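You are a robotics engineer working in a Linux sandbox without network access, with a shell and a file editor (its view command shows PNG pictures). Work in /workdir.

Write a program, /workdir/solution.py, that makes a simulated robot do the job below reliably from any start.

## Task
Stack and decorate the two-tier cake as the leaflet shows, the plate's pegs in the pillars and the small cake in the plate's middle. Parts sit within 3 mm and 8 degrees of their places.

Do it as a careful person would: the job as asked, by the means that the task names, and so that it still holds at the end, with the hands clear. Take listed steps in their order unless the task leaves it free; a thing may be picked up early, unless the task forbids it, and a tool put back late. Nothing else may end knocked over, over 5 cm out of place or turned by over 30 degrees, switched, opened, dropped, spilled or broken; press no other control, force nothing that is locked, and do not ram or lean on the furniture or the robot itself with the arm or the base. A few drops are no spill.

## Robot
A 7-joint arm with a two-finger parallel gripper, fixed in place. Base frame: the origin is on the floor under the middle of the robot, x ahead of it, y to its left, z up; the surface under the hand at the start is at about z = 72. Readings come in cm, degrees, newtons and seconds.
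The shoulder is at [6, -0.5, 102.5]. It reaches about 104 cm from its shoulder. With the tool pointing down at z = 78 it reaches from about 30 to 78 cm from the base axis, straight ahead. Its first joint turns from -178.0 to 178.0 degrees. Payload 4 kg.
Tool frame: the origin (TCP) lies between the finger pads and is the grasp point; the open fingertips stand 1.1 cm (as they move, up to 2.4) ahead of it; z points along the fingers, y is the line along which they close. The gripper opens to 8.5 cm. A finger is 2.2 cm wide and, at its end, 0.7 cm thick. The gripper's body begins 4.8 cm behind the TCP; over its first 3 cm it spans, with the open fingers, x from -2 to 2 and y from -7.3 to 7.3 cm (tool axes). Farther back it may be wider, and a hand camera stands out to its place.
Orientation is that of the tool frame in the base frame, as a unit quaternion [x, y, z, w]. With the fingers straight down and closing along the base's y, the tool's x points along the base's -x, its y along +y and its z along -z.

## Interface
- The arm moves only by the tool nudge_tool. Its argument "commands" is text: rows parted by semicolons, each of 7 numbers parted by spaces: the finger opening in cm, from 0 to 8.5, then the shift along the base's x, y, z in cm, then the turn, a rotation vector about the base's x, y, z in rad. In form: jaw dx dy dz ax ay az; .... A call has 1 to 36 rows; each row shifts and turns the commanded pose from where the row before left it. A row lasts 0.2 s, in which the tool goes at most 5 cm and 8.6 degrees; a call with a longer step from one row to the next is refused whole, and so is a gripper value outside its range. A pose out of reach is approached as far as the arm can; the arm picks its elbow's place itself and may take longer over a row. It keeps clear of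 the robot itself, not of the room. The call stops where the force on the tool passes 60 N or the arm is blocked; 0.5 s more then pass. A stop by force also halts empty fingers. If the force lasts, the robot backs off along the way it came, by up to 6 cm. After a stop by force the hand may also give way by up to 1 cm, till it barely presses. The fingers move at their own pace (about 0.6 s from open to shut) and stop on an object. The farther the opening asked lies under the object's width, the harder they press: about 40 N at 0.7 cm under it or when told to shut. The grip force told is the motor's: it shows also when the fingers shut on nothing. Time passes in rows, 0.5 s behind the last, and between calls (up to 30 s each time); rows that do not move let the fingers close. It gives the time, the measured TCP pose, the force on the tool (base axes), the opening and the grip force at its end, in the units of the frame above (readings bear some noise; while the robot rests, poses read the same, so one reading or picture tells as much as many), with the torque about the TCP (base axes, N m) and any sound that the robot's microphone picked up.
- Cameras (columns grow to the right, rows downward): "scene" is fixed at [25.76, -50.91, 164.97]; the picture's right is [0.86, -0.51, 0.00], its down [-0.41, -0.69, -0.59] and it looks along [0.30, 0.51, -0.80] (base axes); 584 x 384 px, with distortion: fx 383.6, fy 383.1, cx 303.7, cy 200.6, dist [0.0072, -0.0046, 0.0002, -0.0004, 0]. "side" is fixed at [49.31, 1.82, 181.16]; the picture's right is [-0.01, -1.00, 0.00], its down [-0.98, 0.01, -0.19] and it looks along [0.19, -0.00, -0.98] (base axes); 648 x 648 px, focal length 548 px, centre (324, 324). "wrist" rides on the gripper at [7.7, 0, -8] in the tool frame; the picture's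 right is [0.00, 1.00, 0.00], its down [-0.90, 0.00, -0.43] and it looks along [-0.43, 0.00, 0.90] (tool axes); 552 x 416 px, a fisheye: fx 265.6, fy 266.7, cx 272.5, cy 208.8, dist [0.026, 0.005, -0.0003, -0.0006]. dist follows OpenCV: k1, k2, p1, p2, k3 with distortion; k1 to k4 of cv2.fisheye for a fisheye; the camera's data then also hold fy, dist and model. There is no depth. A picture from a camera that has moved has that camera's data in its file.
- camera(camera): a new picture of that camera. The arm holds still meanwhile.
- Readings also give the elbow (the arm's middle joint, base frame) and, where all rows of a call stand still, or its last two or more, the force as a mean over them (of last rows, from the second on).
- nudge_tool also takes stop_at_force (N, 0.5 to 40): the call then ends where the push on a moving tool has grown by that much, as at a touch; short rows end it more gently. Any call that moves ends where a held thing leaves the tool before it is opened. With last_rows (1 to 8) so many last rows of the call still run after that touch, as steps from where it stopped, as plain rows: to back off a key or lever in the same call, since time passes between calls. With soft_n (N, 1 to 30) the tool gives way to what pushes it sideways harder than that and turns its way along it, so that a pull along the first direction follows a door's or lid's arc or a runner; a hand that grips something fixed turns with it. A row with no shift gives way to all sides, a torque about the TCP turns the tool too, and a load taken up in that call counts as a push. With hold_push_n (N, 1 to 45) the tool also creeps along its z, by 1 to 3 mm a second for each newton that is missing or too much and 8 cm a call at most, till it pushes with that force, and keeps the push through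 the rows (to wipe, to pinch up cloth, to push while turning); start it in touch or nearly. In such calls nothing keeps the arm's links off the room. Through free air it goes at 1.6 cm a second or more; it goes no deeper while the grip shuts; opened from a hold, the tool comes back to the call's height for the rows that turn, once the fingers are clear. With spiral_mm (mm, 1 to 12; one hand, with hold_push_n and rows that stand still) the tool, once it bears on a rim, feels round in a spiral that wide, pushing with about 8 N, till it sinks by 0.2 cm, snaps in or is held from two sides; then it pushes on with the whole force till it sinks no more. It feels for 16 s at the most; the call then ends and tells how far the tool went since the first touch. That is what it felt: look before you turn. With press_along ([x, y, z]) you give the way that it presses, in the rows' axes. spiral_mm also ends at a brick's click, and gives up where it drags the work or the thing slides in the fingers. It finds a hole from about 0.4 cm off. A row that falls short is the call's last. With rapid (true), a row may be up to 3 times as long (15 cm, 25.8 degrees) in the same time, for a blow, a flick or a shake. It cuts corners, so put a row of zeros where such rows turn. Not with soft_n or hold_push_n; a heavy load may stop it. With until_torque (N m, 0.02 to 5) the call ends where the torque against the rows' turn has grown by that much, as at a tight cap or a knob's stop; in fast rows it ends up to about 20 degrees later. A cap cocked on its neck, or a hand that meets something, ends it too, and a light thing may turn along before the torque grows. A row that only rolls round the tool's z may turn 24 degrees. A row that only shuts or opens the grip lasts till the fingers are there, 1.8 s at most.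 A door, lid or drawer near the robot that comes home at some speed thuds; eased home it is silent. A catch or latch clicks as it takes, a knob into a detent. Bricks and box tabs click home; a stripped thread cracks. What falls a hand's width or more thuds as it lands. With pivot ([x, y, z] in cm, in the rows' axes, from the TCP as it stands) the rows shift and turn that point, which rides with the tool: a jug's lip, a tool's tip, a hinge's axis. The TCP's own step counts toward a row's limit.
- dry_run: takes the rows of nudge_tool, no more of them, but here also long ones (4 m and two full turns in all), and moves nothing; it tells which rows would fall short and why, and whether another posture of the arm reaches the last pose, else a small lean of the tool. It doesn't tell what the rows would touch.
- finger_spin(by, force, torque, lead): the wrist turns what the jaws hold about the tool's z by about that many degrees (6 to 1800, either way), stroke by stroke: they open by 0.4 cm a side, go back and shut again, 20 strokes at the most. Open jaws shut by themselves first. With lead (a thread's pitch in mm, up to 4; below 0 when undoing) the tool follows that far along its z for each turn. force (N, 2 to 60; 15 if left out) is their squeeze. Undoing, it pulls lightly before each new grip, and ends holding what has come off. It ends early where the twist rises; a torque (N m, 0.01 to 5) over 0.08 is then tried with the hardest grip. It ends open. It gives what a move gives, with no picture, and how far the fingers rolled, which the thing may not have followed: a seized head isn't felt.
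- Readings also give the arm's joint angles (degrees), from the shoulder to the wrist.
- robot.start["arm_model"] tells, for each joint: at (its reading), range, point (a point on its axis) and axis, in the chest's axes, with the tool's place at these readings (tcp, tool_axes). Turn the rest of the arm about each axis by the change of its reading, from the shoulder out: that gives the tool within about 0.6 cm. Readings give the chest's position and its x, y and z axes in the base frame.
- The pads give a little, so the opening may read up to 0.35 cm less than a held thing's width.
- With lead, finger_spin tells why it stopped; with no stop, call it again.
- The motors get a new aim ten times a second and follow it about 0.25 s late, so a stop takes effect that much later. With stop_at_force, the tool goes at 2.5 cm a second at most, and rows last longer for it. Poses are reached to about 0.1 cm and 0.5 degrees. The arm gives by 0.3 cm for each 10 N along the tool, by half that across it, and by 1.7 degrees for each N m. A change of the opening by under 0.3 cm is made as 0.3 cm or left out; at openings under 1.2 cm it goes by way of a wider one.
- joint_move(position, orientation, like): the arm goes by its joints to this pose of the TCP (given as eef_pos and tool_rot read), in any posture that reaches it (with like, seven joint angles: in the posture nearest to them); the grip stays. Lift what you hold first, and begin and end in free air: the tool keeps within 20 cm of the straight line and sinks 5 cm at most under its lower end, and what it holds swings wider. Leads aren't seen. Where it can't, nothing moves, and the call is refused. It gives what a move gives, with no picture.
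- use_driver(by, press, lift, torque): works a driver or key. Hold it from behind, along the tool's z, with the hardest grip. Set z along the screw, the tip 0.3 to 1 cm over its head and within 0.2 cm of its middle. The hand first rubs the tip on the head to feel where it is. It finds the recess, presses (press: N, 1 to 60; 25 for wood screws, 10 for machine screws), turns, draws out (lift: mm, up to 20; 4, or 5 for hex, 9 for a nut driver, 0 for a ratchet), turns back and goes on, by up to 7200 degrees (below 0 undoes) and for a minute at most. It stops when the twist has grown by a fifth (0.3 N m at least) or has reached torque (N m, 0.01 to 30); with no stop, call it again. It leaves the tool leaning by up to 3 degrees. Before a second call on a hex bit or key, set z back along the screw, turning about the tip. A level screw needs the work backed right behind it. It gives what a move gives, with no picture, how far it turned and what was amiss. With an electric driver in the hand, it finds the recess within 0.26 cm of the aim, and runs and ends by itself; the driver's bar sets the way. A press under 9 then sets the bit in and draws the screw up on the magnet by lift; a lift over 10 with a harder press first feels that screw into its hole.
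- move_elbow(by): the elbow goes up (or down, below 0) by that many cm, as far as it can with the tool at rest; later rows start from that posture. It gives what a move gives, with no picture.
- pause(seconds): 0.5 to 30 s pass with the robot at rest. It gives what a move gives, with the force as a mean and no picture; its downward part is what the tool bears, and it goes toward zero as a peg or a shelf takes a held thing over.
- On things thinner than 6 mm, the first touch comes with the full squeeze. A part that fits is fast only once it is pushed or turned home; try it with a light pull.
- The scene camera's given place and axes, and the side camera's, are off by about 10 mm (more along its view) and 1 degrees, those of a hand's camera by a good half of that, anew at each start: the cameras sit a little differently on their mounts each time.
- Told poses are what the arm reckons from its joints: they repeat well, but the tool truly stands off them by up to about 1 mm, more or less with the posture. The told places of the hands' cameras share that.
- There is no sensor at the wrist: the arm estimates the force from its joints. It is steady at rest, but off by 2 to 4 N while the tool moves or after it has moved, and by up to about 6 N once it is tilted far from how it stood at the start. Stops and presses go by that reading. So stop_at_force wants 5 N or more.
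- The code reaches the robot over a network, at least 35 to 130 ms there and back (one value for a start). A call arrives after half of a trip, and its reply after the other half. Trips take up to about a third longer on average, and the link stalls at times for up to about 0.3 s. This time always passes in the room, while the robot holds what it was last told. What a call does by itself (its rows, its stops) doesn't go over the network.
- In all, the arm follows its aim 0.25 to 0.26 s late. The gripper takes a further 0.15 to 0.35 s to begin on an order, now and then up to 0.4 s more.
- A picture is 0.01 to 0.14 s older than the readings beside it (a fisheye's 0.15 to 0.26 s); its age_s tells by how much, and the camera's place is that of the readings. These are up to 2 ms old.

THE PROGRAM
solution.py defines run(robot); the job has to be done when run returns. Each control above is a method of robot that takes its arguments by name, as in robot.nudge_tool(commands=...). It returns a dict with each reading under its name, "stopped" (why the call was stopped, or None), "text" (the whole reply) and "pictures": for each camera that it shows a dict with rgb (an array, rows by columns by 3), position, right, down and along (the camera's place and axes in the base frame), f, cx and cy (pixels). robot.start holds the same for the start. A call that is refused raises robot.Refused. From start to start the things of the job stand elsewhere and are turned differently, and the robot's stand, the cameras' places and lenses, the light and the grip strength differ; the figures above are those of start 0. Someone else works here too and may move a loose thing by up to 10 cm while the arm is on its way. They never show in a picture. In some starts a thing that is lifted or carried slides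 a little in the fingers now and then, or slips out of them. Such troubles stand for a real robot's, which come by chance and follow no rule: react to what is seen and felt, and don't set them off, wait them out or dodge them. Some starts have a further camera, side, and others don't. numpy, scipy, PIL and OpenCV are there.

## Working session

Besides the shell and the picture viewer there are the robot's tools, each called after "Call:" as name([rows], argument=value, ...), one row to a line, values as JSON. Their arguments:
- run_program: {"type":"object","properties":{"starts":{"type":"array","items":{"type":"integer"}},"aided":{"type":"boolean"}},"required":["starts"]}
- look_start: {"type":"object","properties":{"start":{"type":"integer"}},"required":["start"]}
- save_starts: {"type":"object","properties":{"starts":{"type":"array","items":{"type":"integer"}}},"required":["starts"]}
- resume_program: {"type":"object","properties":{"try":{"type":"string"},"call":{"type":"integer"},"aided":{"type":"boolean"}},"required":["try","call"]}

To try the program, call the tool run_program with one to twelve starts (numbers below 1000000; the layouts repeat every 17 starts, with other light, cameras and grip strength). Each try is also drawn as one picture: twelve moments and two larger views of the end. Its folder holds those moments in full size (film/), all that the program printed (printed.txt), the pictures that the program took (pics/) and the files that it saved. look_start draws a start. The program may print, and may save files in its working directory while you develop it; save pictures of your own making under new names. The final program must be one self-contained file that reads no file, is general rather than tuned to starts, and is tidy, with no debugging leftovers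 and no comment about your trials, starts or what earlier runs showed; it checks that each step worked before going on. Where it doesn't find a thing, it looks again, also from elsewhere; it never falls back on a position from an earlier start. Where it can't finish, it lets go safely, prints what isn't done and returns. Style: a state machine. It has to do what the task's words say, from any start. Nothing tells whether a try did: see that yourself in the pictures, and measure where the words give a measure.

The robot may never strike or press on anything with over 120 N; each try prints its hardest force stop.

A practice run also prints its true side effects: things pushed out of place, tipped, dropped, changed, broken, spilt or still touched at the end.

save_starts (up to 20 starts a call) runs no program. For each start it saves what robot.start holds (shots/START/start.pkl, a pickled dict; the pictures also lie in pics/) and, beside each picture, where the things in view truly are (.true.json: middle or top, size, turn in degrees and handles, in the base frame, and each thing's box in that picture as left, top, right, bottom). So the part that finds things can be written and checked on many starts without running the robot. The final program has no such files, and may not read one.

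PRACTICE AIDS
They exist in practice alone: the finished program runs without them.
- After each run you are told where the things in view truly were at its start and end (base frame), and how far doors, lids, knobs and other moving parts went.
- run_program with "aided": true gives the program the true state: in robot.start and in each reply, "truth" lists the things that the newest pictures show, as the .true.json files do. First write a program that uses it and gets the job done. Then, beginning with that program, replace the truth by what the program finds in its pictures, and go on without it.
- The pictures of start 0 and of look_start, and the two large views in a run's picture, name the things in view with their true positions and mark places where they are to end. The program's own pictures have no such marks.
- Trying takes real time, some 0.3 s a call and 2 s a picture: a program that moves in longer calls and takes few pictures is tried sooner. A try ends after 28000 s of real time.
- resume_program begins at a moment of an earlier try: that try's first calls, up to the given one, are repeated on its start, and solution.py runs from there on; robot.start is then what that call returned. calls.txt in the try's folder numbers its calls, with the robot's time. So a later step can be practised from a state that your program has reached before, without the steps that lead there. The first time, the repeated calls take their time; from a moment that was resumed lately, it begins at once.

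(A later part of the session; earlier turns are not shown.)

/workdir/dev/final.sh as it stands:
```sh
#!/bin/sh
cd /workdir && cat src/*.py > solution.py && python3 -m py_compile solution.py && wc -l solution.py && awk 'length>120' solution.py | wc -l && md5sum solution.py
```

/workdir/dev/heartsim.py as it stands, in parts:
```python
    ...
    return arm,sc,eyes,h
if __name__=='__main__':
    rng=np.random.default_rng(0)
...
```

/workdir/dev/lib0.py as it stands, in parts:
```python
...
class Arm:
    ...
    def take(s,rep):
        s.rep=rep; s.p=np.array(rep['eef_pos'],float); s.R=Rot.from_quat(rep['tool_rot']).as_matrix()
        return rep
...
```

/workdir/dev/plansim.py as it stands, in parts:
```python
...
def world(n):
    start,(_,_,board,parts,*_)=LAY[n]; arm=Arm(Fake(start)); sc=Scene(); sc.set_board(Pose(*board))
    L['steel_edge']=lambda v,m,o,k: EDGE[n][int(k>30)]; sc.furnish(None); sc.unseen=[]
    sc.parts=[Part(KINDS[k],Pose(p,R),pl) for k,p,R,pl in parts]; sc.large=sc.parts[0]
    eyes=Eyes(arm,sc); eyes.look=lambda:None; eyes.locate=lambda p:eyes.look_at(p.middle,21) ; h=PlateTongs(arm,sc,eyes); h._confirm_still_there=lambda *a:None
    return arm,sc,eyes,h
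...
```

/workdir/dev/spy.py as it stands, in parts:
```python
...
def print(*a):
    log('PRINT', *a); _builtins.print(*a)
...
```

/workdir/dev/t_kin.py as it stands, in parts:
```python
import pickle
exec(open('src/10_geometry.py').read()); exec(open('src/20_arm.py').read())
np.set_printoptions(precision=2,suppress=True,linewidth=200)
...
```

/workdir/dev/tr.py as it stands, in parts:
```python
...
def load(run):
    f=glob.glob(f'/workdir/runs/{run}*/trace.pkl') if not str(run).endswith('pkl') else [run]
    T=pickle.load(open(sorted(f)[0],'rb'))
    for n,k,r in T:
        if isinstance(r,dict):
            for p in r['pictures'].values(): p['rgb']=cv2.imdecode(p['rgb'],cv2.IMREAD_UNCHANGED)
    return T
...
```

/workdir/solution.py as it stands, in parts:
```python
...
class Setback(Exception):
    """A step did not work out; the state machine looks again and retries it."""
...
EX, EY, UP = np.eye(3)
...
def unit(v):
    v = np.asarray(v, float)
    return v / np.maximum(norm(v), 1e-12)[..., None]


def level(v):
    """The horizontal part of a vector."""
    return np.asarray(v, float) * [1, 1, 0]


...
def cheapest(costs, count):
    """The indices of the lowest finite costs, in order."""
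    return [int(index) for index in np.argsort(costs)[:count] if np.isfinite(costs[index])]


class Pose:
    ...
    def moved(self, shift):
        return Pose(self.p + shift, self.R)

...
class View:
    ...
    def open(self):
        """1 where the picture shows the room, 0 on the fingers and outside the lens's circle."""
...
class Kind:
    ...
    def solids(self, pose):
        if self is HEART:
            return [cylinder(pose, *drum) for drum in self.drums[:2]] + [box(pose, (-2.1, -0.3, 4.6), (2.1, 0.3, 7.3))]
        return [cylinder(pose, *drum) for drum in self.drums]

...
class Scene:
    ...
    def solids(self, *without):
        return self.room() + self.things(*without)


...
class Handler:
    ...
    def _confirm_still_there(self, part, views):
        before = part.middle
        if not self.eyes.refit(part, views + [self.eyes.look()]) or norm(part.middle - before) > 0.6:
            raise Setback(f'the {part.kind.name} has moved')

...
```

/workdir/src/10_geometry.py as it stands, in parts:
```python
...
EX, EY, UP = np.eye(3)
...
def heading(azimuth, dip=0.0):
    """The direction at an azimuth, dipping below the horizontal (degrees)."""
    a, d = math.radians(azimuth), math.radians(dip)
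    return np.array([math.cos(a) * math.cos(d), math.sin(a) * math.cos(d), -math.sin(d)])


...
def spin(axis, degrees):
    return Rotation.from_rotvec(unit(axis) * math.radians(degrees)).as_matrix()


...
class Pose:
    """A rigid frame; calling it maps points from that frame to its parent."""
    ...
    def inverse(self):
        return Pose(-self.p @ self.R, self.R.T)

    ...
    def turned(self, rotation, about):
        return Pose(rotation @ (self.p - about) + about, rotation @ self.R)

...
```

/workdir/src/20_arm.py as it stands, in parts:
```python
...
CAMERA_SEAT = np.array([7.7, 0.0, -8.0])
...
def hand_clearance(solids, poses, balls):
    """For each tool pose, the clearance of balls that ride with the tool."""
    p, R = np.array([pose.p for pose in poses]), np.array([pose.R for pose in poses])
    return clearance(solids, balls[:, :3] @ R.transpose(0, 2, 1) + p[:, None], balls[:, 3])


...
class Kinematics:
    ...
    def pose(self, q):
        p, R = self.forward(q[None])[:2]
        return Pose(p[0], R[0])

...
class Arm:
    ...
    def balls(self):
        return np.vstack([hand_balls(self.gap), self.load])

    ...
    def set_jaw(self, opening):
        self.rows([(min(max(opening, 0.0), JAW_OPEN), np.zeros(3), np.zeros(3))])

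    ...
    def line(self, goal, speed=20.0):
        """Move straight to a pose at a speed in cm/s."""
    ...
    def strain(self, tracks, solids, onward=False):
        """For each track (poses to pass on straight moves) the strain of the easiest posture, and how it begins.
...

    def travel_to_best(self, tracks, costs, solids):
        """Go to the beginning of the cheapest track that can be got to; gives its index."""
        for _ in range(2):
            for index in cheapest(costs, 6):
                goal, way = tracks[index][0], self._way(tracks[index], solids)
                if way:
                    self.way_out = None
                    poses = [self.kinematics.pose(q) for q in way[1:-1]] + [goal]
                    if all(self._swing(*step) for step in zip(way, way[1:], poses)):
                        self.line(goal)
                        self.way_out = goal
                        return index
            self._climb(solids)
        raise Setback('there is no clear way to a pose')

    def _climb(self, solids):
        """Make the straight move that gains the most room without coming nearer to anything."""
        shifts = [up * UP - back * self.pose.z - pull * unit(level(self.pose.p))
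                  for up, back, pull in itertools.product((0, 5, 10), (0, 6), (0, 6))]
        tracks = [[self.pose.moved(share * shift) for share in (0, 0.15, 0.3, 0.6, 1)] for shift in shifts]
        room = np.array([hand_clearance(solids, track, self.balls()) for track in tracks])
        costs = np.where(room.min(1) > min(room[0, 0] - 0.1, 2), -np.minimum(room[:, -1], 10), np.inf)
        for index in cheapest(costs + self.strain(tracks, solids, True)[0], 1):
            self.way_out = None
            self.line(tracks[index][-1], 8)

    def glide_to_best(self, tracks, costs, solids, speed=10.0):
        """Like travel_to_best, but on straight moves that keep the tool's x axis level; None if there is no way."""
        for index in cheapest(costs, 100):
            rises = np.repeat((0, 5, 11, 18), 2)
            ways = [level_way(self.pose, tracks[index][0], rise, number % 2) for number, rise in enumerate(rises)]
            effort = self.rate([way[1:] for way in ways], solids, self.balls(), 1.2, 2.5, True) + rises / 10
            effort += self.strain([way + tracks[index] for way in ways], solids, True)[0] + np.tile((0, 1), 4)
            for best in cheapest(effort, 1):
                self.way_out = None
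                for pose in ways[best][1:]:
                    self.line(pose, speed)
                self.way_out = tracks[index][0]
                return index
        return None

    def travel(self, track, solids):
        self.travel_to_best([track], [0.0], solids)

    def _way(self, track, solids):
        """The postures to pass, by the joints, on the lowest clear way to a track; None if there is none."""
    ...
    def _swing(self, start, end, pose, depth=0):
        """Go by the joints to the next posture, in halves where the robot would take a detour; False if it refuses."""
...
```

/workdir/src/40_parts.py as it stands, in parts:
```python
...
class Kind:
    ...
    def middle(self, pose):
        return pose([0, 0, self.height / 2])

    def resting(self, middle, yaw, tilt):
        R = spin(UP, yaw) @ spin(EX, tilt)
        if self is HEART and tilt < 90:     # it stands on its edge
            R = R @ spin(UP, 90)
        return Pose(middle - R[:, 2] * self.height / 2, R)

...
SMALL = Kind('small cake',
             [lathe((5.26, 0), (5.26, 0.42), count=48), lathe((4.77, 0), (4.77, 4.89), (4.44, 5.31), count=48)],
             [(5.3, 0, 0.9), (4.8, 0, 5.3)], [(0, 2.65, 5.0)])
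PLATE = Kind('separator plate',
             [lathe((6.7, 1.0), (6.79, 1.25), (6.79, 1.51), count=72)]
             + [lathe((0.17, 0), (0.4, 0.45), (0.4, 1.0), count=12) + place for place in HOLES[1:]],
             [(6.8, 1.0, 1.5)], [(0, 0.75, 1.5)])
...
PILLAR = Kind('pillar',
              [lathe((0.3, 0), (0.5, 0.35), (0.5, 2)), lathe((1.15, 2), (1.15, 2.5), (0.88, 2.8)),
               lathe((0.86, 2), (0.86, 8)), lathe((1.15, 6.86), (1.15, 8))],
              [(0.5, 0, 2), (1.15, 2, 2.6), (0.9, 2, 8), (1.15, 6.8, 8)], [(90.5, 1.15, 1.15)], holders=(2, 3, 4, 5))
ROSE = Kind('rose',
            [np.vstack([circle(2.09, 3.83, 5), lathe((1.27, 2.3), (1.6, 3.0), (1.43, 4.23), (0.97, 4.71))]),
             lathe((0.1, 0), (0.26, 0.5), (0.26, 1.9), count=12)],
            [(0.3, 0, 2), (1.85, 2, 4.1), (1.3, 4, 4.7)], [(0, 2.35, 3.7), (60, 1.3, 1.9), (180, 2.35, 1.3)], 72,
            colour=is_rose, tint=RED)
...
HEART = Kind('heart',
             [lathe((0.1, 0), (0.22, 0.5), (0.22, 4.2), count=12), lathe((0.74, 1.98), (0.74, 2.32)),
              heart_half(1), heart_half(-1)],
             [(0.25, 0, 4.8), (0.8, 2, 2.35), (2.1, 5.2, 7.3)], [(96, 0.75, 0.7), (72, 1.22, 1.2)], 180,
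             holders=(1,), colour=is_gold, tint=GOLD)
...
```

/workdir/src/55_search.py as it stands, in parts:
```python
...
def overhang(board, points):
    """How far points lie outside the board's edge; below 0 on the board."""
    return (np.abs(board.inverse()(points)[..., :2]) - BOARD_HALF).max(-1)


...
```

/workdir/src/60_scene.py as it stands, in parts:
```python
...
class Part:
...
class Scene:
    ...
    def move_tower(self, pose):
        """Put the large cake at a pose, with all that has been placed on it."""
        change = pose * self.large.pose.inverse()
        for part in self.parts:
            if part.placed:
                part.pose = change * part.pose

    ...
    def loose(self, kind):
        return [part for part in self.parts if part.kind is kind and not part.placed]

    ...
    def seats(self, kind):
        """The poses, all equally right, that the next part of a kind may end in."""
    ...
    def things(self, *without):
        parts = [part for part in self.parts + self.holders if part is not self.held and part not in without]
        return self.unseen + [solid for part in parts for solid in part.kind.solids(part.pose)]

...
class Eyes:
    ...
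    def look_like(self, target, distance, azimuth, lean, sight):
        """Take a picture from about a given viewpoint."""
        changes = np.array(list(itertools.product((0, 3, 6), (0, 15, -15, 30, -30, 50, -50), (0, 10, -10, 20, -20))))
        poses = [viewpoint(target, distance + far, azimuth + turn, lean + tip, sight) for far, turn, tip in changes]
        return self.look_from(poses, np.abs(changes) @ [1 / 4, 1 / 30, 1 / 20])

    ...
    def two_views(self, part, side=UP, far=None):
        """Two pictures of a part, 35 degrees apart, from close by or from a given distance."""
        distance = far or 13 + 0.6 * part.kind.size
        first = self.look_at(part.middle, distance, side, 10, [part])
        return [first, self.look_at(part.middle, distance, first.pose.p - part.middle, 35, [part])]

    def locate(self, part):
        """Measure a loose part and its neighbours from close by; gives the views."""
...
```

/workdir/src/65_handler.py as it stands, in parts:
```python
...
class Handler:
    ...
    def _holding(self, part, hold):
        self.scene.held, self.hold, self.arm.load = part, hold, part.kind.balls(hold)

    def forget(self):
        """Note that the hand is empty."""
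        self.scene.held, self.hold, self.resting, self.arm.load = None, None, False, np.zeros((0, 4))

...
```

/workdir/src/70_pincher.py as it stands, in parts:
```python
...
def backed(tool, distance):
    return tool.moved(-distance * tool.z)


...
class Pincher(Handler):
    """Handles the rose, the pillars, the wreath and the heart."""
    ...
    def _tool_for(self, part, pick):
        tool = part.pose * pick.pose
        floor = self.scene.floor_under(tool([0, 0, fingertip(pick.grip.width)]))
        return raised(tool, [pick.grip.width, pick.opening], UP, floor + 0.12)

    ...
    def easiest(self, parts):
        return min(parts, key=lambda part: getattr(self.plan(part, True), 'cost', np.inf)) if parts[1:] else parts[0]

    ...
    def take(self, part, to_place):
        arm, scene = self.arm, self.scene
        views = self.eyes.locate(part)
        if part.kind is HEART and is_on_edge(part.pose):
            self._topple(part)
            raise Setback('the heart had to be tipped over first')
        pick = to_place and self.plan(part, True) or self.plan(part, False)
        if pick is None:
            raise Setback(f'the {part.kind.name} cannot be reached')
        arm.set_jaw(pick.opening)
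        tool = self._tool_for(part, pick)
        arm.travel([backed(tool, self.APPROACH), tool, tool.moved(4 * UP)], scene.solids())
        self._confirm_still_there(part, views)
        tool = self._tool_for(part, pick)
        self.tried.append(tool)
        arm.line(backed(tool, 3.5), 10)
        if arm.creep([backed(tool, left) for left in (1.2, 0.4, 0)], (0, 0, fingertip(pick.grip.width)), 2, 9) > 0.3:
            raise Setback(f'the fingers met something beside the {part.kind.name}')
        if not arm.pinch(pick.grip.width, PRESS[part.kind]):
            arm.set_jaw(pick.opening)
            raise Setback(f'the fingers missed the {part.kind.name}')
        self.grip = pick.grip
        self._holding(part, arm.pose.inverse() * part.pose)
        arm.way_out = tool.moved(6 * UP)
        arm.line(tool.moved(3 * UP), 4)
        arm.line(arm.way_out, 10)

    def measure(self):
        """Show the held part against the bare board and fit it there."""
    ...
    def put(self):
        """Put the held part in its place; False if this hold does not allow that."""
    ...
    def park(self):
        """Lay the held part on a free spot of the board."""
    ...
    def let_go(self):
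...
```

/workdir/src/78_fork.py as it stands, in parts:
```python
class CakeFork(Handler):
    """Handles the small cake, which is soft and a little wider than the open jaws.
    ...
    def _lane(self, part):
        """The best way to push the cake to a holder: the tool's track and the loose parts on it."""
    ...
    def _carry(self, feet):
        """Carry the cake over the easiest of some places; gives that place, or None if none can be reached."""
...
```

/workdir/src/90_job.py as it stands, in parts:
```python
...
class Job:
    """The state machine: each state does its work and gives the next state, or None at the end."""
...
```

```bash
cd /workdir && cp solution.py dev/solution_061_final.py && rm -rf dev/src_061 && cp -r src dev/src_061 && python3 - <<'E'
p='src/20_arm.py'; s=open(p).read()
a=s.index("    def travel_to_best("); b=s.index("    def glide_to_best(")
s=s[:a]+'''    def travel_to_best(self, tracks, costs, solids):
        """Go to the beginning of the cheapest track that can be got to; gives its index."""
        for narrow in (False, False, True):
            for index in cheapest(costs, 6):
                track = self._lead_in(tracks[index], solids) if narrow else tracks[index]
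                way = self._way(track, solids)
                if way:
                    self.way_out = None
                    poses = [self.kinematics.pose(q) for q in way[1:-1]] + track[:1]
                    if all(self._swing(*step) for step in zip(way, way[1:], poses)):
                        self.line(track[0])
                        if narrow:
                            self.line(tracks[index][0], 8)
                        self.way_out = tracks[index][0]
                        return index
            self._climb(solids)
        raise Setback('there is no clear way to a pose')

    def _exits(self, pose, solids):
        """Straight tracks from a pose that come no nearer to anything; they cost the less the more room they gain."""
        shifts = [up * UP - back * pose.z - pull * unit(level(pose.p))
                  for up, back, pull in itertools.product((0, 5, 10), (0, 6), (0, 6))]
        exits = [[pose.moved(share * shift) for share in (0, 0.15, 0.3, 0.45, 0.6, 0.8, 1)] for shift in shifts]
        room = np.array([hand_clearance(solids, track, self.balls()) for track in exits])
        return exits, np.where(room.min(1) > min(room[0, 0] - 0.1, 2), -np.minimum(room[:, -1], 10), np.inf)

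    def _climb(self, solids):
        """Leave a narrow place on a straight move."""
        exits, costs = self._exits(self.pose, solids)
        for index in cheapest(costs + self.strain(exits, solids, True)[0], 1):
            self.way_out = None
            self.line(exits[index][-1], 8)

    def _lead_in(self, track, solids):
        """A track that begins in a narrow place, with a straight move from free air put before it."""
        exits, costs = self._exits(track[0], solids)
        longer = [way[:0:-1] + track for way in exits]
        return next((longer[index] for index in cheapest(costs + self.strain(longer, solids)[0], 1)), track)

'''+s[b:]
open(p,'w').write(s)
p='src/70_pincher.py'; s=open(p).read()
old='''        arm.travel([backed(tool, self.APPROACH), tool, tool.moved(4 * UP)], scene.solids())
        self._confirm_still_there(part, views)
        tool = self._tool_for(part, pick)
        self.tried.append(tool)
'''
new='''        self.tried.append(tool)
        arm.travel([backed(tool, self.APPROACH), tool, tool.moved(4 * UP)], scene.solids())
        self._confirm_still_there(part, views)
        tool = self._tool_for(part, pick)
'''
assert old in s; open(p,'w').write(s.replace(old,new))
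E
grep -n "def lib" -A8 dev/ds.py; python3 dev/heartsim.py | cut -c1-150; cat src/74_plate.py
```

```text
7:def lib(extra=()):
8-    import types; m=types.ModuleType('sol'); sys.modules['sol']=m; ns=m.__dict__
9-    for f in sorted(glob.glob('/workdir/src/*.py')): exec(compile(open(f).read(),f,'exec'),ns)
10-    return ns
11-def data(i):
12-    f=f'/workdir/dev/cache{i}.pkl'
13-    if not os.path.exists(f): pickle.dump(tr.shots(tr.load(RUNS[i]+'/trace.pkl')),open(f,'wb'))
14-    return pickle.load(open(f,'rb'))
15-def views(L,S,cam=None):
-89.9 6.25 30 5.7 2.2 [ 0.87  0.   -0.5 ] [0.11] room over the approach pose [0.8 1.1 1.9 2.9 3.2 3.9 6.5] ok
-90.6 6.25 30 5.7 2.2 [ 0.87 -0.01 -0.5 ] [0.11] room over the approach pose [0.7 1.  1.9 2.8 3.1 3.9 6.5] ok
-90.3 6.25 30 5.7 2.23 [ 0.87 -0.   -0.5 ] [0.11] room over the approach pose [0.6 0.9 1.8 2.7 3.  3.8 6.4] ok
-89.1 6.25 30 5.7 2.19 [ 0.87  0.01 -0.5 ] [0.1] room over the approach pose [1.  1.2 2.  3.1 3.4 4.  6.5] ok
-90.2 6.25 30 5.7 2.2 [ 0.87 -0.   -0.5 ] [0.11] room over the approach pose [0.7 1.  1.9 2.8 3.1 3.9 6.5] ok
-89.2 6.25 30 5.7 2.19 [ 0.87  0.01 -0.5 ] [0.09] room over the approach pose [1.  1.3 2.1 3.1 3.4 4.1 6.7] ok
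-90.3 6.25 30 5.7 2.21 [ 0.87 -0.   -0.5 ] [0.11] room over the approach pose [0.7 1.  1.8 2.7 3.1 3.8 6.5] ok
-90.0 6.25 30 5.7 2.2 [ 0.87 -0.   -0.5 ] [0.1] room over the approach pose [0.9 1.2 2.  2.9 3.3 4.  6.6] ok
-90.7 6.25 30 5.7 2.21 [ 0.87 -0.01 -0.5 ] [0.11] room over the approach pose [0.7 1.1 2.  2.8 3.2 3.9 6.6] ok
-88.4 6.25 30 5.7 2.18 [ 0.87  0.02 -0.5 ] [0.09] room over the approach pose [1.1 1.4 2.1 3.2 3.5 4.1 6.6] ok
-90.6 6.25 30 5.7 2.2 [ 0.87 -0.01 -0.5 ] [0.11] room over the approach pose [0.7 0.9 1.8 2.8 3.1 3.8 6.4] ok
-89.8 6.25 30 5.7 2.2 [ 0.87  0.   -0.5 ] [0.1] room over the approach pose [0.9 1.1 1.8 2.9 3.2 3.9 6.4] ok
-88.7 6.25 30 5.7 2.19 [ 0.87  0.02 -0.5 ] [0.1] room over the approach pose [1.  1.3 2.  3.1 3.4 4.1 6.6] ok
-89.8 6.25 30 5.7 2.19 [ 0.87  0.   -0.5 ] [0.1] room over the approach pose [0.8 1.1 1.9 2.9 3.2 3.9 6.5] ok
-89.0 6.25 30 5.7 2.19 [ 0.87  0.01 -0.5 ] [0.1] room over the approach pose [1.  1.3 2.  3.1 3.4 4.1 6.6] ok
-92.3 6.25 30 5.7 3.15 [ 0.87 -0.03 -0.5 ] [0.13] room over the approach pose [0.3 0.5 1.5 2.3 2.6 3.5 6.3] ok


class PlateTongs(Handler):
    """Handles the plate: one finger goes under its rim and one over it."""
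    ATTEMPTS = 2
    OPENING, THICKNESS = 1.4, 0.5
    RADIUS, REACH = 6.8, 6.05       # from the plate's middle to its rim, and to the fingertips that hold it
    # The steps of a pick: over the rim, beside it, low, under it, and three of lifting. Each tells how far the
    # lower fingertip is past the rim, how far above its working height, and the tool's pitch.
    FROM_BOARD = ((-3, 6, 32), (-1.2, 1.5, 32), (-1.2, 0, 32), (1.6, 0, 32),
                  (1.6, 2, 24), (1.6, 5, 15), (1.6, 10, 0))
    FROM_PILLARS = ((-5, 2, 0), (-1.2, 1.5, 0), (-1.2, -0.2, 0), (0.75, -0.2, 0),
                    (0.75, 1, 0), (0.75, 2, 0), (0.75, 4, 0))

    def __init__(self, arm, scene, eyes):
        super().__init__(arm, scene, eyes)
        self.source = None      # where the plate last lay on the board
        self.lifted = None      # the level tool pose in which its last pick ended
        self.yaw = None         # how it was turned when it was last laid down; its pegs don't show on the board
        self.pegs_seen = False  # since the last pick

    @staticmethod
    def _lies_low(plate):
        return plate.pose.p[2] < BOARD_TOP + 3

    def _track(self, plate, azimuth, roll):
        way, steps = heading(azimuth), self.FROM_BOARD if self._lies_low(plate) else self.FROM_PILLARS
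        rim = plate.pose(PEG * UP) - self.RADIUS * way
        rim[2] += (plate.pose.z @ way) * self.RADIUS - 0.24
        rim[2] = max(rim[2], self.scene.floor_under(rim + 1.2 * way) + 0.76)
        lower_tip = np.array([0, 0, fingertip(self.OPENING)])
        return [Pose(rim + past * way + over * UP + self.OPENING / 2 * heading(azimuth, pitch - 90),
                     axes(heading(azimuth, pitch), roll * heading(azimuth + 90))) * Pose(-lower_tip)
                for past, over, pitch in steps]

    def _nominal_hold(self, lifted, yaw):
        """The hold of a plate that is turned so, with the tool level."""
        middle = lifted([0, 0, fingertip(self.THICKNESS) + self.REACH])
        return lifted.inverse() * upright(middle - (PEG + self.THICKNESS / 2) * UP, yaw)

    def _track_costs(self, part, tracks):
        """The costs of the steps of picks; at their ends there has to be room to carry the plate on."""
        hand, ends = hand_balls(self.OPENING), [track[-1] for track in tracks]
        laden = np.vstack([hand, PLATE.balls(self._nominal_hold(ends[0], 0))])
        roomy = hand_clearance(self.scene.solids(part), ends, laden) > 1.5
        return np.where(roomy, self.arm.rate(tracks, self.scene.things(part), hand, 0.3, 1.5), np.inf)

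    def _seat_costs(self, part, hold):
        """The tracks (hover, seat, retreat) that put the plate on the pillars, and their costs."""
        tools = [seat * hold.inverse() for seat in self.scene.seats(PLATE)]
        tracks = [[tool.moved(3 * UP), tool, tool.moved(-4 * unit(level(tool.z))), tool.moved(-8 * unit(level(tool.z)))]
                  for tool in tools]
        return tracks, self.arm.rate(tracks, self.scene.solids(part), hand_balls(self.THICKNESS), 0.22, 0.8)

    def _prospect(self, part, track):
        """The mean cost of going on from a pick to the pillars, for the turns that the plate may have, and that way."""
        middle, spread = (azimuth_of(track[-1].z), 22) if self.yaw is None else (self.yaw, 4)
        prospects, ways = [], []
        for yaw in (middle - spread, middle, middle + spread):
            ends, costs = self._seat_costs(part, self._nominal_hold(track[-1], yaw))
            whole = [track + level_way(track[-1], end[0], 0, long_way, 7) + end for end in ends for long_way in (0, 1)]
            costs = self.arm.strain(whole, self.scene.solids())[0] + np.repeat(costs, 2)
            prospects.append(min(8, costs.min()))
            ways.append(whole[costs.argmin()] if costs.min() < 8 else track)
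        return np.mean(prospects), ways[np.argmin(prospects)]

    def _pushing_cost(self, part, azimuth):
        """The fingers shove the plate a little; if something stops it, it gets too deep between them."""
        if not self._lies_low(part):
            return 0.0
        scene, pushed = self.scene, [part.pose.moved(far * heading(azimuth)) for far in (0, 0.7, 1.4)]
        room = hand_clearance(scene.things(part), pushed, PLATE.balls(Pose()))
        edge = overhang(scene.board, pushed[-1].p) - max(overhang(scene.board, part.pose.p), -5.5)
        return 3 * (room[1:] < min(room[0], 0.2)).sum() + np.clip(edge, 0, 1)

    def take(self, part, to_place):
        arm, scene = self.arm, self.scene
        views = self.eyes.locate(part)
        ways = list(itertools.product(range(0, 360, 10), (1, -1)))
        tracks = [self._track(part, *way) for way in ways]
        costs = self._track_costs(part, tracks)
        for index in np.flatnonzero(np.isfinite(costs)):
            costs[index] += self._pushing_cost(part, ways[index][0]) + 2 * self._repeats(tracks[index][0], 4)
            prospect, tracks[index] = self._prospect(part, tracks[index])
            costs[index] += prospect
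        arm.set_jaw(self.OPENING)
        way = ways[arm.travel_to_best(tracks, costs, scene.solids())]
        self._confirm_still_there(part, views)
        over, near, low, deep, *lifts = self._track(part, *way)
        self.tried.append(over)
        self.yaw, self.pegs_seen, self.lifted = None, False, lifts[-1]
        if self._lies_low(part):
            self.source = part.pose.p
        tip = (0, 0, fingertip(self.OPENING))
        arm.line(near, 8)
        arm.lower(low, tip, (0.8, 0.3, 0), 0.8)
        arm.line(arm.aim.moved(deep.p - low.p), 1.5)
        arm.set_jaw(0)
        if not self.holds():
            arm.set_jaw(self.OPENING)
            arm.line(low, 3)
            raise Setback('the fingers missed the plate')
        self._holding(part, self._nominal_hold(self.lifted, 0))
        arm.way_out = self.lifted
        for pose, speed in zip(lifts, (2, 2.5, 4)):
            arm.line(pose, speed)

    def _fit_discs(self, view, holds):
        """The poses of the plate near these holds that the outline of its disc confirms best, the likeliest first."""
        leeway = np.array([0.3, 0.15, 0.05, 3, 0.001, 3])
        poses, shares = zip(*(fit(DISC, view.tool * hold, [view], leeway, view.tool.R, (9, 6, 4, 2.5))
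                              for hold in holds))
        shares = np.concatenate(shares)
        order = np.argsort(0.015 * np.arange(len(holds)) - shares)
        return [poses[number] for number in order if shares[number] > max(0.45, shares.max() - 0.12)]

    def _tipped(self, hold, angle):
        """A hold with the plate's far side lifted by an angle, as it is when the pads have less of its rim."""
        side = np.sign(hold.z[1])
        return hold.turned(spin(EX, -side * angle), fingertip(self.THICKNESS) * UP).moved(0.033 * max(angle, 0) * UP)

    @staticmethod
    def _fit_pegs(view, discs):
        """One of the discs, turned so that its pegs cover what shows beside it against the board; None if in doubt."""
        covered = np.max([silhouette(view, DISC, disc) for disc in discs], axis=0)
        evidence = (1 - cv2.dilate(covered, np.ones((3, 3), np.uint8))) * view.open * (1 - 2 * view.shading(is_green))
        turns = np.tile(np.arange(90), len(discs))
        poses = [disc * yawed(turn) for disc in discs for turn in range(90)]
        scores = np.array([(silhouette(view, PLATE, pose) * evidence).sum() for pose in poses])
        best = scores.argmax()
        if scores[best] < max(scores[np.abs(wrap(turns - turns[best], 90)) > 8].max(), 0) + 35:
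            return None
        return fit(PLATE, poses[best], [view], np.array([0.3, 0.2, 0.1, 3, 3, 2]), view.tool.R, (4, 3, 2.5))[0]

    def measure(self):
        """Let the plate hang over the bare board, where its pegs show, and fit it there."""
        arm, scene = self.arm, self.scene
        azimuth = azimuth_of(np.cross(arm.pose.x, UP) * np.sign(arm.pose.y[2]))
        tools = [Pose(R=axes(heading(azimuth + turn, pitch), spin(UP, turn) @ arm.pose.x))
                 for turn in (0, 40, -40, 80, -80) for pitch in (70, 50)]
        poses, costs = self.eyes.show_over_board(tools, self.hold(circle(5, 0, 8)), (11, 14))
        tracks = [[pose] for pose in poses]
        costs = costs + arm.rate(tracks, scene.solids(), arm.balls(), 1.5, 3)
        if arm.glide_to_best(tracks, costs, scene.solids()) is None:
            raise Setback('the plate cannot be shown to the camera')
        view = self.eyes.look()
        if not arm.grips():
            raise Setback('the plate has slipped out')
        level_hold = self._nominal_hold(self.lifted, 0)
        level_hold = level_hold.moved((self.hold.p - level_hold.p)[0] * EX)
        discs = self._fit_discs(view, [self._tipped(level_hold, angle) for angle in (0, 3, -3, 6, -6, 9)])
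        pose = self._fit_pegs(view, discs) if discs else None
        if pose is None:
            raise Setback('the plate and its pegs are not seen between the fingers')
        self._holding(scene.held, view.tool.inverse() * pose)
        self.pegs_seen = True

    def put(self):
        arm, scene, eyes, part = self.arm, self.scene, self.eyes, self.scene.held
        index = arm.glide_to_best(*self._seat_costs(part, self.hold), scene.solids())
        if index is None:
            return False
        view = eyes.look()
        if self._tower_has_moved(view):
            return False
        discs = self._fit_discs(view, [self.hold])
        if not discs or abs((arm.pose.inverse() * discs[0])(UP)[0] - self.hold(UP)[0]) > 0.22:
            raise Setback('the plate has slid in the fingers')
        seat = scene.seats(PLATE)[index]
        tool = seat * self.hold.inverse()
        arm.way_out = tool.moved(3 * UP)
        arm.line(tool.moved(2.2 * UP), 3)
        left = arm.lower(tool, self.hold.p, (1.7, 1.2, 0.6, 0.05))
        discs = self._fit_discs(eyes.look(), [self._tipped(self.hold, angle) for angle in (0, 6, -6, 12, -12)])
        if left > 0.3 or not discs or discs[0].p[2] > seat.p[2] + 0.75:
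            raise Setback('the pegs do not go into the pillars')
        part.pose, part.placed, self.resting = seat, True, True
        return True

    def _better_turn(self):
        """By how many degrees the plate should be turned in the hand to go well on the pillars."""
        turns = np.arange(-45, 45, 5)
        costs = [min(8, *self._seat_costs(self.scene.held, self.hold * yawed(turn))[1]) for turn in turns]
        return turns[np.argmin(sum(np.roll(costs, step) for step in (-1, 0, 1)) + np.abs(turns) / 15)]

    def park(self):
        """Lay the plate back by the steps of a pick in reverse, turned half-way to a better hold; else elsewhere."""
        arm, scene = self.arm, self.scene
        turn = self._better_turn() / 2 if self.pegs_seen else 0
        lifted = self.lifted.turned(spin(UP, turn), self.source)
        spots = scene.free_spots()
        spots = spots[clearance(scene.things(), spots[:, None] + UP, self.RADIUS) > 1.5]
        picks = [self._track(Part(PLATE, Pose(spot)), azimuth, np.sign(lifted.y[2]))
                 for spot in (self.source, *spots) for azimuth in range(0, 360, 10)]
        tracks, costs = [pick[::-1] for pick in picks], self._track_costs(scene.held, picks)
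        costs += [3 * norm(lifted.turn_to(track[0])) + norm(track[0].p - lifted.p) / 3 for track in tracks]
        index = arm.glide_to_best(tracks, costs, scene.solids())
        if index is None:
            raise Setback('the plate cannot be laid down')
        hanging = arm.pose * self.hold
        for pose, speed in zip(tracks[index][1:], (4, 2.5, 2)):
            arm.line(pose, speed)
        scene.held.pose, self.resting = upright(level(hanging.p) + BOARD_TOP * UP, azimuth_of(hanging.x)), True
        self.yaw = azimuth_of(hanging.x) if self.pegs_seen else None

    def let_go(self):
        arm = self.arm
        away = -unit(level(arm.pose.z))
        arm.way_out = arm.pose.moved(8 * away + UP)
        arm.set_jaw(self.OPENING)
        self.forget()
        arm.rest()
        arm.line(arm.pose.moved(2.5 * away), 2.5)
        arm.line(arm.way_out, 8)
```

```bash
cd /workdir && cat src/78_fork.py; python3 - <<'E'
import pickle
t=pickle.load(open('/workdir/dev/truth17.pkl','rb'))
print(type(t), str(t[0])[:900])
E
nproc
```

```text
class CakeFork(Handler):
    """Handles the small cake, which is soft and a little wider than the open jaws.

    The open fingers, pointing down, push it like a fork and slide up to its widest place when a holder stops it.
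    Where they stick, the hand rocks, so that they slip on without squeezing it.
    """
    HEIGHT = 3.6                            # of the TCP over the cake's foot
    TOUCH, DEEP = 3.15, 0.5                 # from the TCP to the cake's axis
    STOP = 6.5                              # from a holder to the axis of the cake that touches it
    ROCK = 8                                # degrees by which the hand rocks in a row
    PLAY = 0.05                             # how far the plate yields to a push
    PUSH_GAP, PUSH_REACH = 3.0, 4.45        # the opening for a small push; from the fingers to the cake's axis then
    # The fingers' dip in such a push, and where they touch: how high on the cake and how far behind their tips.
    PUSHES = ((85, 2.2, 0), (70, 2.2, 0), (100, 4.9, 1.2), (112, 4.9, 1.0))

    def _tool(self, foot, azimuth, behind, lean=0):
        return Pose(foot + self.HEIGHT * UP - behind * heading(azimuth),
                    axes(heading(azimuth, 90 + lean), heading(azimuth)))

    def _see(self, part):
        """Follow the cake by the hole in its top; gives how far ahead of the TCP its axis is."""
        offset = hole_offset(self.eyes.look(), part.pose, 3.0)
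        if offset is None:
            raise Setback('the small cake is not seen between the fingers')
        part.pose = part.pose.moved(offset)
        return (part.pose.p - self.arm.pose.p) @ self.arm.pose.x

    def _lane(self, part):
        """The best way to push the cake to a holder: the tool's track and the loose parts on it."""
        scene, lanes, hand, cake = self.scene, [], hand_balls(JAW_OPEN), SMALL.solids(part.pose)
        foot = level(part.middle) + BOARD_TOP * UP
        others = [other for other in scene.parts if not other.placed and other is not part]
        entries = list(itertools.product((0, 7, -7, 14, -14, 28, -28), (5.0, 4.3), (0, 12, 24, 32)))
        for holder in scene.holders:
            azimuth = azimuth_of(holder.pose.p - foot)
            stop = holder.pose.p - self.STOP * heading(azimuth)
            touch, end = self._tool(stop, azimuth, self.TOUCH), self._tool(stop, azimuth, self.DEEP)
            starts = [self._tool(foot, azimuth + turn, behind, lean) for turn, behind, lean in entries]
            tracks = [[backed(start, back) for back in (7, 3, 1.5, 0)] + [touch, end.moved(1.5 * end.x), backed(end, 8)]
                      for start in starts]
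            fixed = scene.things(part, holder, *others)
            costs = self.arm.rate(tracks, scene.room() + fixed, hand, 0.1, 1.2)
            for index in np.flatnonzero(np.isfinite(costs)):
                (turn, behind, lean), beside = entries[index], hand_clearance(cake, tracks[index][:4], hand).min()
                costs[index] += (abs(turn) + lean) / 15 + 5 - behind + 2 * self._repeats(starts[index], 3)
                costs[index] += 5 * max(0.3 - beside, 0) if beside > -0.1 else np.inf
            for index in cheapest(costs, 1):
                swept = [starts[index].towards(touch, share) for share in np.linspace(0, 1, 16)] + [end]
                cakes = [Pose(point) for point in np.linspace(foot, stop, 16)[1:]]

                def room(solids):
                    return min(hand_clearance(solids, swept, hand).min(),
                               hand_clearance(solids, cakes, SMALL.balls(Pose())).min())

                if room(fixed) > 0:
                    blockers = [other for other in others if room(other.kind.solids(other.pose)) < 0.4]
                    lever = abs(np.cross(stop - scene.large.pose.p, end.x)[2])  # with which the push turns the board
                    cost = costs[index] + (norm(stop - foot) + lever) / 15 + 3 * len(blockers)
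                    lanes.append((cost, tracks[index], blockers))
        if not lanes:
            raise Setback('the small cake cannot be pushed to a holder')
        return min(lanes, key=lambda lane: lane[0])[1:]

    def blockers(self, part):
        return self._lane(part)[1]

    def _squeeze(self):
        """Press the cake lightly; gives whether it is felt."""
        felt = False
        for opening in (8.2, 7.9):
            self.arm.set_jaw(opening)
            felt |= self.arm.squeeze > 1 or bool(self.arm.stopped)
        return felt

    def _rocked(self, tool, rows):
        return tool.turned(spin(tool.y, rows * self.ROCK), tool.p)

    def _rock(self, shift):
        """Move the open hand while it rocks, as far as there is room, about the line between the pads."""
        arm, start = self.arm, self.arm.aim
        tracks = [[start, self._rocked(start, rows), self._rocked(start, rows).moved(shift)] for rows in range(-4, 5)]
        costs = arm.rate(tracks, self.scene.solids(), hand_balls(JAW_OPEN), 0.1, 1.2, True)
        swings = [(back, forth) for back in range(5) for forth in range(5) if back + forth > 2]
        effort = [costs[4 - back:5 + forth].max() + abs(back - 3) + abs(forth - 3) for back, forth in swings]
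        for back, forth in (swings[index] for index in cheapest(effort, 1)):
            cycle = [1] * forth + [-1] * (forth + back) + [1] * back
            senses = cycle * (36 // len(cycle))
            arm.rows([(JAW_OPEN, shift / len(senses), sense * math.radians(self.ROCK) * start.y) for sense in senses])
            break
        else:       # the pads also slip while the cake recovers from a squeeze
            self._squeeze()
            arm.rows([(JAW_OPEN, shift, np.zeros(3))])
        arm.line(start.moved(shift), 5)

    def take(self, part, to_place):
        arm, scene = self.arm, self.scene
        views = self.eyes.locate(part)
        track, blockers = self._lane(part)
        if blockers:
            raise Setback('something lies in the way of the small cake')
        arm.set_jaw(JAW_OPEN)
        arm.travel(track, scene.solids())
        self._confirm_still_there(part, views)
        start, touch = track[3:5]
        way, stop = touch.x, level(touch(self.TOUCH * EX)) + BOARD_TOP * UP
        self.tried.append(start)
        arm.line(backed(start, 3.5), 8)
        if arm.feel(start, 2.5, 8):
            raise Setback('the hand met something beside the small cake')
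        arm.line(touch, 3)
        part.pose = Pose(stop)
        self._get_round(part, stop, way)
        self._squeeze()
        scene.move_board(way * max((part.pose.p - stop) @ way, 0))
        self.resting, arm.way_out = False, arm.pose.moved(6 * UP)
        arm.line(arm.pose.moved(3 * UP), 2.5)
        arm.line(arm.way_out, 6)

    def _get_round(self, part, stop, way):
        """Work the fingers up to the middle of the cake that stands against a holder."""
        arm = self.arm
        arm.way_out = arm.pose.moved(7 * UP - 2 * way)
        ahead = self._see(part)
        self._holding(part, arm.pose.inverse() * part.pose)
        self.resting, arm.way_out = True, None
        for _ in range(14):
            slid = (part.pose.p - stop) @ way
            if ahead < self.DEEP + 0.15 or slid > 2:
                break
            step = min(0.7, ahead - self.DEEP + 0.1) * way + (part.pose.p - arm.pose.p) @ arm.pose.y * arm.pose.y / 2
            if slid > 0.4:
                self._rock(step)
            else:
                arm.line(arm.aim.moved(step), 1.3)
            ahead = self._see(part)
        arm.line(arm.aim.moved(-0.5 * way), 1.3)
        if self._see(part) > self.DEEP + 0.6:
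            raise Setback('the fingers do not get round the small cake')
        self._holding(part, arm.pose.inverse() * part.pose)

    def holds(self):
        for _ in range(3):      # the grip's reading flickers on the soft cake
            self.arm.rest()
            if self.arm.squeeze > 1:
                return True
        return hole_offset(self.eyes.look(), self.arm.pose * self.hold, 0.8) is not None

    def measure(self):
        if not self.holds():
            raise Setback('the small cake has slipped out')
        part = self.scene.held
        part.pose = self.arm.pose * self.hold
        self._see(part)
        self._holding(part, self.arm.pose.inverse() * part.pose)

    def _carry(self, feet):
        """Carry the cake over the easiest of some places; gives that place, or None if none can be reached."""
        arm, scene, part = self.arm, self.scene, self.scene.held
        tools = [Pose(foot - R @ self.hold.p, R) for foot in feet
                 for R in (axes(-UP, heading(azimuth)) for azimuth in range(0, 360, 15))]
        tracks = [[tool.moved(3 * UP), self._rocked(tool, 2), self._rocked(tool, -2), tool.moved(-6 * tool.x)]
                  for tool in tools]
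        costs = arm.rate(tracks, scene.solids(part), hand_balls(JAW_OPEN), 0.5, 1.5)
        index = arm.glide_to_best(tracks, costs + [norm(arm.pose.turn_to(tool)) for tool in tools], scene.solids())
        return None if index is None else tools[index](self.hold.p)

    def _set_down(self, foot):
        arm, R = self.arm, self.arm.aim.R
        self.measure()
        arm.line(Pose(foot - R @ self.hold.p - 0.1 * UP, R), 1.5)
        self.scene.held.pose, self.resting, arm.way_out = Pose(foot), True, None

    def put(self):
        foot = self._carry([self.scene.seats(SMALL)[0].p])
        if foot is None or self._tower_has_moved(self.eyes.look()):
            return False
        self._set_down(foot)
        self.scene.held.placed = True
        return True

    def park(self):
        foot = self._carry(self.scene.free_spots(4))
        if foot is None:
            raise Setback('the small cake cannot be set down')
        self._set_down(foot)

    def _is_between_fingers(self, part):
        try:
            return self._see(part) < self.TOUCH
        except Setback:
            felt = self._squeeze()
            self.arm.set_jaw(JAW_OPEN)
            return felt

    def let_go(self):
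        arm, part = self.arm, self.scene.held
        way = unit(level(arm.pose.x))
        home = self.scene.seats(SMALL)[0].p if part.placed else part.pose.p
        arm.set_jaw(JAW_OPEN)
        for _ in range(14):
            if not self._is_between_fingers(part):
                break
            self._rock(np.clip((home - part.pose.p) @ way - 1.2, -1.2, 1.5) * way)
        else:
            raise Setback('the fingers do not come off the small cake')
        self.forget()
        arm.way_out = arm.aim.moved(-2 * way + 4 * UP)
        arm.line(arm.way_out.moved(-4 * UP), 3)
        arm.line(arm.way_out, 8)

    def check(self, part):
        try:
            self.eyes.measure_top_tier()
        except Setback:
            part.placed = False
            raise
        return True

    def centre(self):
        """Push the cake, with all that is on it, till it stands in the middle of the plate."""
        part, further = self.scene.placed(SMALL)[0], 0.0
        miss = self.eyes.measure_top_tier()
        for _ in range(6):
            if norm(miss) < (0.17 if self.scene.placed(HEART) else 0.11):
                return
            way = unit(miss)
            goal = part.pose.p + miss + self.PLAY * way
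            self._push(goal + further * way, azimuth_of(way))
            miss = self.eyes.measure_top_tier()
            further = np.clip(further + 0.7 * (goal - part.pose.p) @ way, -0.2, 0.3)
        if norm(miss) > 0.2:
            raise Setback('the small cake is not in the middle of the plate')

    def _push(self, goal, azimuth):
        """Push the cake to a place with the sides of the fingertips."""
        arm, solids, way = self.arm, self.scene.solids(), heading(azimuth)
        cake = self.scene.placed(SMALL)[0]
        back = (norm(goal - cake.pose.p) + 1) * way
        ways = list(itertools.product((PAD_HALF_WIDTH, -PAD_HALF_WIDTH), self.PUSHES))
        tools = [Pose(goal + height * UP - self.PUSH_REACH * way, axes(heading(azimuth, dip), edge * way))
                 * Pose((-edge, 0, behind - fingertip(self.PUSH_GAP))) for edge, (dip, height, behind) in ways]
        tracks = [[tool.moved(5 * UP - 2 * way - back), tool.moved(-back), tool] for tool in tools]
        arm.set_jaw(self.PUSH_GAP)
        costs = arm.rate(tracks, self.scene.solids(cake), hand_balls(self.PUSH_GAP), 0.5, 1.5)
        costs += [push[2] for _, push in ways]
        over, start, end = tracks[arm.travel_to_best(tracks, costs, solids)]
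        arm.line(start, 6)
        arm.creep([end.moved(-0.4 * way), end], (0, 0, fingertip(self.PUSH_GAP)), 1, 12)
        arm.line(start, 3)
        arm.line(over, 8)
        self.scene.move_top_tier(goal - cake.pose.p)
<class 'dict'> [{'name': 'large iced cake', 'centre': [72.5, -3.7, 76.8], 'size': [21.0, 21.0, 7.7], 'yaw': -4.0, 'tilt': 0, 'foot_top_z': [73.0, 80.7]}, {'name': 'cake pillar', 'centre': [70.9, 10.8, 74.1], 'size': [2.3, 2.3, 8.0], 'yaw': 157.0, 'tilt': 91, 'foot_top_z': [72.6, 75.7]}, {'name': 'cake pillar', 'centre': [68.9, 21.9, 74.1], 'size': [2.3, 2.3, 8.0], 'yaw': -133.0, 'tilt': 91, 'foot_top_z': [72.6, 75.7]}, {'name': 'cake pillar', 'centre': [57.8, -6.9, 74.1], 'size': [2.3, 2.3, 8.0], 'yaw': -88.0, 'tilt': 91, 'foot_top_z': [72.6, 75.7]}, {'name': 'cake pillar', 'centre': [52.1, -4.7, 74.1], 'size': [2.3, 2.3, 8.0], 'yaw': 131.0, 'tilt': 91, 'foot_top_z': [72.6, 75.7]}, {'name': 'sugar rose', 'centre': [59.0, -26.9, 75.3], 'size': [3.6, 3.6, 4.7], 'yaw': 50.0, 'tilt': 0, 'foot_top_z': [73.0, 77.7]}, {'name': 'separator plate', 'centre': [50.0, 21.4, 73.7], 'size': [13.6, 13.6, 1.5], 'yaw': 
2
```

```bash
cd /workdir && sh dev/final.sh && cat > dev/sweep.py <<'E'
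import sys; sys.path.insert(0,'/workdir/dev')
from heartsim import *
TR=pickle.load(open('/workdir/dev/truth17.pkl','rb'))
def scene(n,rng,move):
    arm,sc,eyes,_=world(n)
    eyes.look=lambda:type('V',(),{'tool':arm.pose,'pose':Pose(arm.pose(CAMERA_SEAT))})
    eyes.locate=lambda p:eyes.two_views(p)
    sc.parts=[p for p in sc.parts if p.kind not in (ROSE,PILLAR)]
    for t in TR[n]:
        kind={'cake pillar':PILLAR,'sugar rose':ROSE}.get(t['name'])
        if kind: sc.parts.append(Part(kind,kind.resting(np.array(t['centre']),t['yaw'],t['tilt'])))
    sc.move_tower(sc.large.pose.moved(level(rng.normal(0,.1,3))))
    for p in sc.parts[1:]:
        p.pose=p.pose.moved(level(rng.normal(0,.1,3))).turned(spin(UP,rng.normal(0,1.5)),p.middle)
        if rng.random()<move and not (p.kind in (HEART,PILLAR) and p.pose.z[2]>.8):
            for _ in range(100):
                q=p.pose.turned(spin(UP,rng.uniform(-180,180)),p.middle).moved(rng.uniform(3,10)*heading(rng.uniform(0,360)))
                if overhang(sc.board,p.kind.middle(q))<-p.kind.size/2 and hand_clearance(sc.things(p),[q],p.kind.balls(Pose()))[0]>0.4: p.pose=q; break
    return arm,sc,eyes
def pinch(arm,sc,eyes,h,part,to_place):
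    h.take(part,to_place); h._fit_hold=lambda v:h.hold; h.measure()
    if to_place and h.put(): h.let_go(); eyes.two_views(part); return True
    h.park(); h.let_go(); return False
def job(n,rng,move):
    arm,sc,eyes=scene(n,rng,move); out=''
    h=Pincher(arm,sc,eyes); h._confirm_still_there=h._confirm_hold=lambda *a:None; h._has_shifted=lambda *a:False
    eyes.confirms_tower=lambda *a:True; eyes.measure_top_tier=lambda:None; L['sinking']=lambda *a:0
    def pin(w,p): arm.set_jaw(w); return True
    arm.pinch=pin; f=CakeFork(arm,sc,eyes)
    for kind in Job.ORDER:
        bad=0
        while sc.loose(kind) and bad<5:
            try:
                if kind is PLATE: p=sc.loose(kind)[0]; p.pose=sc.seats(kind)[0]; p.placed=True
                elif kind is SMALL:
                    p=sc.loose(kind)[0]; track,bl=f._lane(p)
                    if bl: pinch(arm,sc,eyes,h,bl[0],False); out+='b'; bad+=1; continue
                    eyes.locate(p); arm.set_jaw(8.5); arm.travel(track,sc.solids()); arm.line(track[4]); arm.line(track[5])
                    f._holding(p,arm.pose.inverse()*Pose(level(arm.pose(0.5*EX))+73*UP)); arm.line(arm.pose.moved(6*UP))
                    if f._carry([sc.seats(SMALL)[0].p]) is None: out+='[NOCARRY]'
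                    f.forget(); p.pose=sc.seats(kind)[0]; p.placed=True; arm.line(arm.pose.moved(8*UP))
                else:
                    if not pinch(arm,sc,eyes,h,h.easiest(sc.loose(kind)),True): out+=kind.name[0]; bad+=1
            except Setback as e:
                out+=f'[{kind.name}:{str(e)[:30]}{" held" if sc.held else ""}]'; bad+=1; h.forget(); arm.way_out=None
                try: eyes.look_like(sc.board((-9,-25,0)),30,0,12,12)
                except Setback: out+='[stuck]'
        if sc.loose(kind): return out+' FAIL '+kind.name
    return out+' ok'
if __name__=='__main__':
    for n in eval(sys.argv[1]):
        for seed in eval(sys.argv[2]):
            t=time.time(); print(n,seed,job(n,np.random.default_rng(100*n+seed),float(sys.argv[3])),'%.0fs'%(time.time()-t),flush=True)
E
timeout 300 python3 dev/sweep.py "(14,0)" "(0,)" 0 && (nohup sh -c 'python3 dev/sweep.py "range(17)" "(0,1)" 0 > dev/sweep0.txt; python3 dev/sweep.py "range(17)" "(2,3,4)" 0.7 > dev/sweep1.txt' >/tmp/sw.err 2>&1 &)
```

```text
2518 solution.py
0
8370d2368f1fcb3ffff3ff20fd90185f  solution.py
14 0 p ok 25s
0 0  ok 22s
```

Call:
run_program(starts=[133])

```text
start 133: the program ran to its end; ended at 1265 s after 803 calls; force stops 0; side effects: none; picture: runs/063_start133/film.png
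truly, at the start (base frame, cm): large iced cake middle [51.9, -7.7, 76.8], turned -90.0 degrees; cake pillar middle [62.5, 7.8, 74.1], turned 138.0 degrees; cake pillar middle [64.3, 17.9, 77.2], turned -90.0 degrees; cake pillar middle [59.3, 26.7, 74.0], turned -177.0 degrees; cake pillar middle [59.8, 19.0, 74.1], turned -28.0 degrees; sugar rose middle [52.0, -33.4, 75.3], turned 98.0 degrees; separator plate middle [42.9, 18.3, 73.7], turned 124.0 degrees; small iced cake middle [40.4, -37.2, 75.6], turned -153.0 degrees; sugar wreath middle [59.2, -31.4, 73.6], turned -45.0 degrees; heart topper middle [64.0, -22.1, 76.9], turned -90.0 degrees; green prep board middle [53.4, -7.6, 73.6], turned -90.0 degrees
truly, at the end (base frame, cm): large iced cake middle [52.3, -7.5, 76.8], turned -90.0 degrees; cake pillar middle [48.9, -4.1, 82.7], turned 6.0 degrees; cake pillar middle [55.7, -4.1, 82.7], turned -134.0 degrees; cake pillar middle [55.7, -10.8, 82.7], turned 125.0 degrees; cake pillar middle [48.9, -10.9, 82.7], turned 155.0 degrees; sugar rose middle [52.2, -7.5, 81.0], turned 144.0 degrees; separator plate middle [52.3, -7.5, 86.4], turned 91.0 degrees; small iced cake middle [52.4, -7.4, 89.8], turned -141.0 degrees; sugar wreath middle [52.3, -7.4, 93.1], turned -11.0 degrees; heart topper middle [52.4, -7.4, 94.2], turned -180.0 degrees; green prep board middle [53.6, -7.5, 73.6], turned -89.0 degrees
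truly, parts that move: pasta roller crank turns from 0 (shut) to 360 (open) degrees: -0 at the start, -0 to -0 on the way, -0 at the end; pasta roller back roll turns from 0 (shut) to 360 (open) degrees: -0 at the start, -0 to -0 on the way, -0 at the end; pasta roller front roll turns from 0 (shut) to 360 (open) degrees: 0 at the start, 0 to 0 on the way, 0 at the end; cooking apple basket slides from 0 (shut) to 250 (open) mm: 0 at the start, 0 to 0 on the way, 0 at the end
Setback: the pillar has slid in the fingers.
The cake is stacked and decorated.
```

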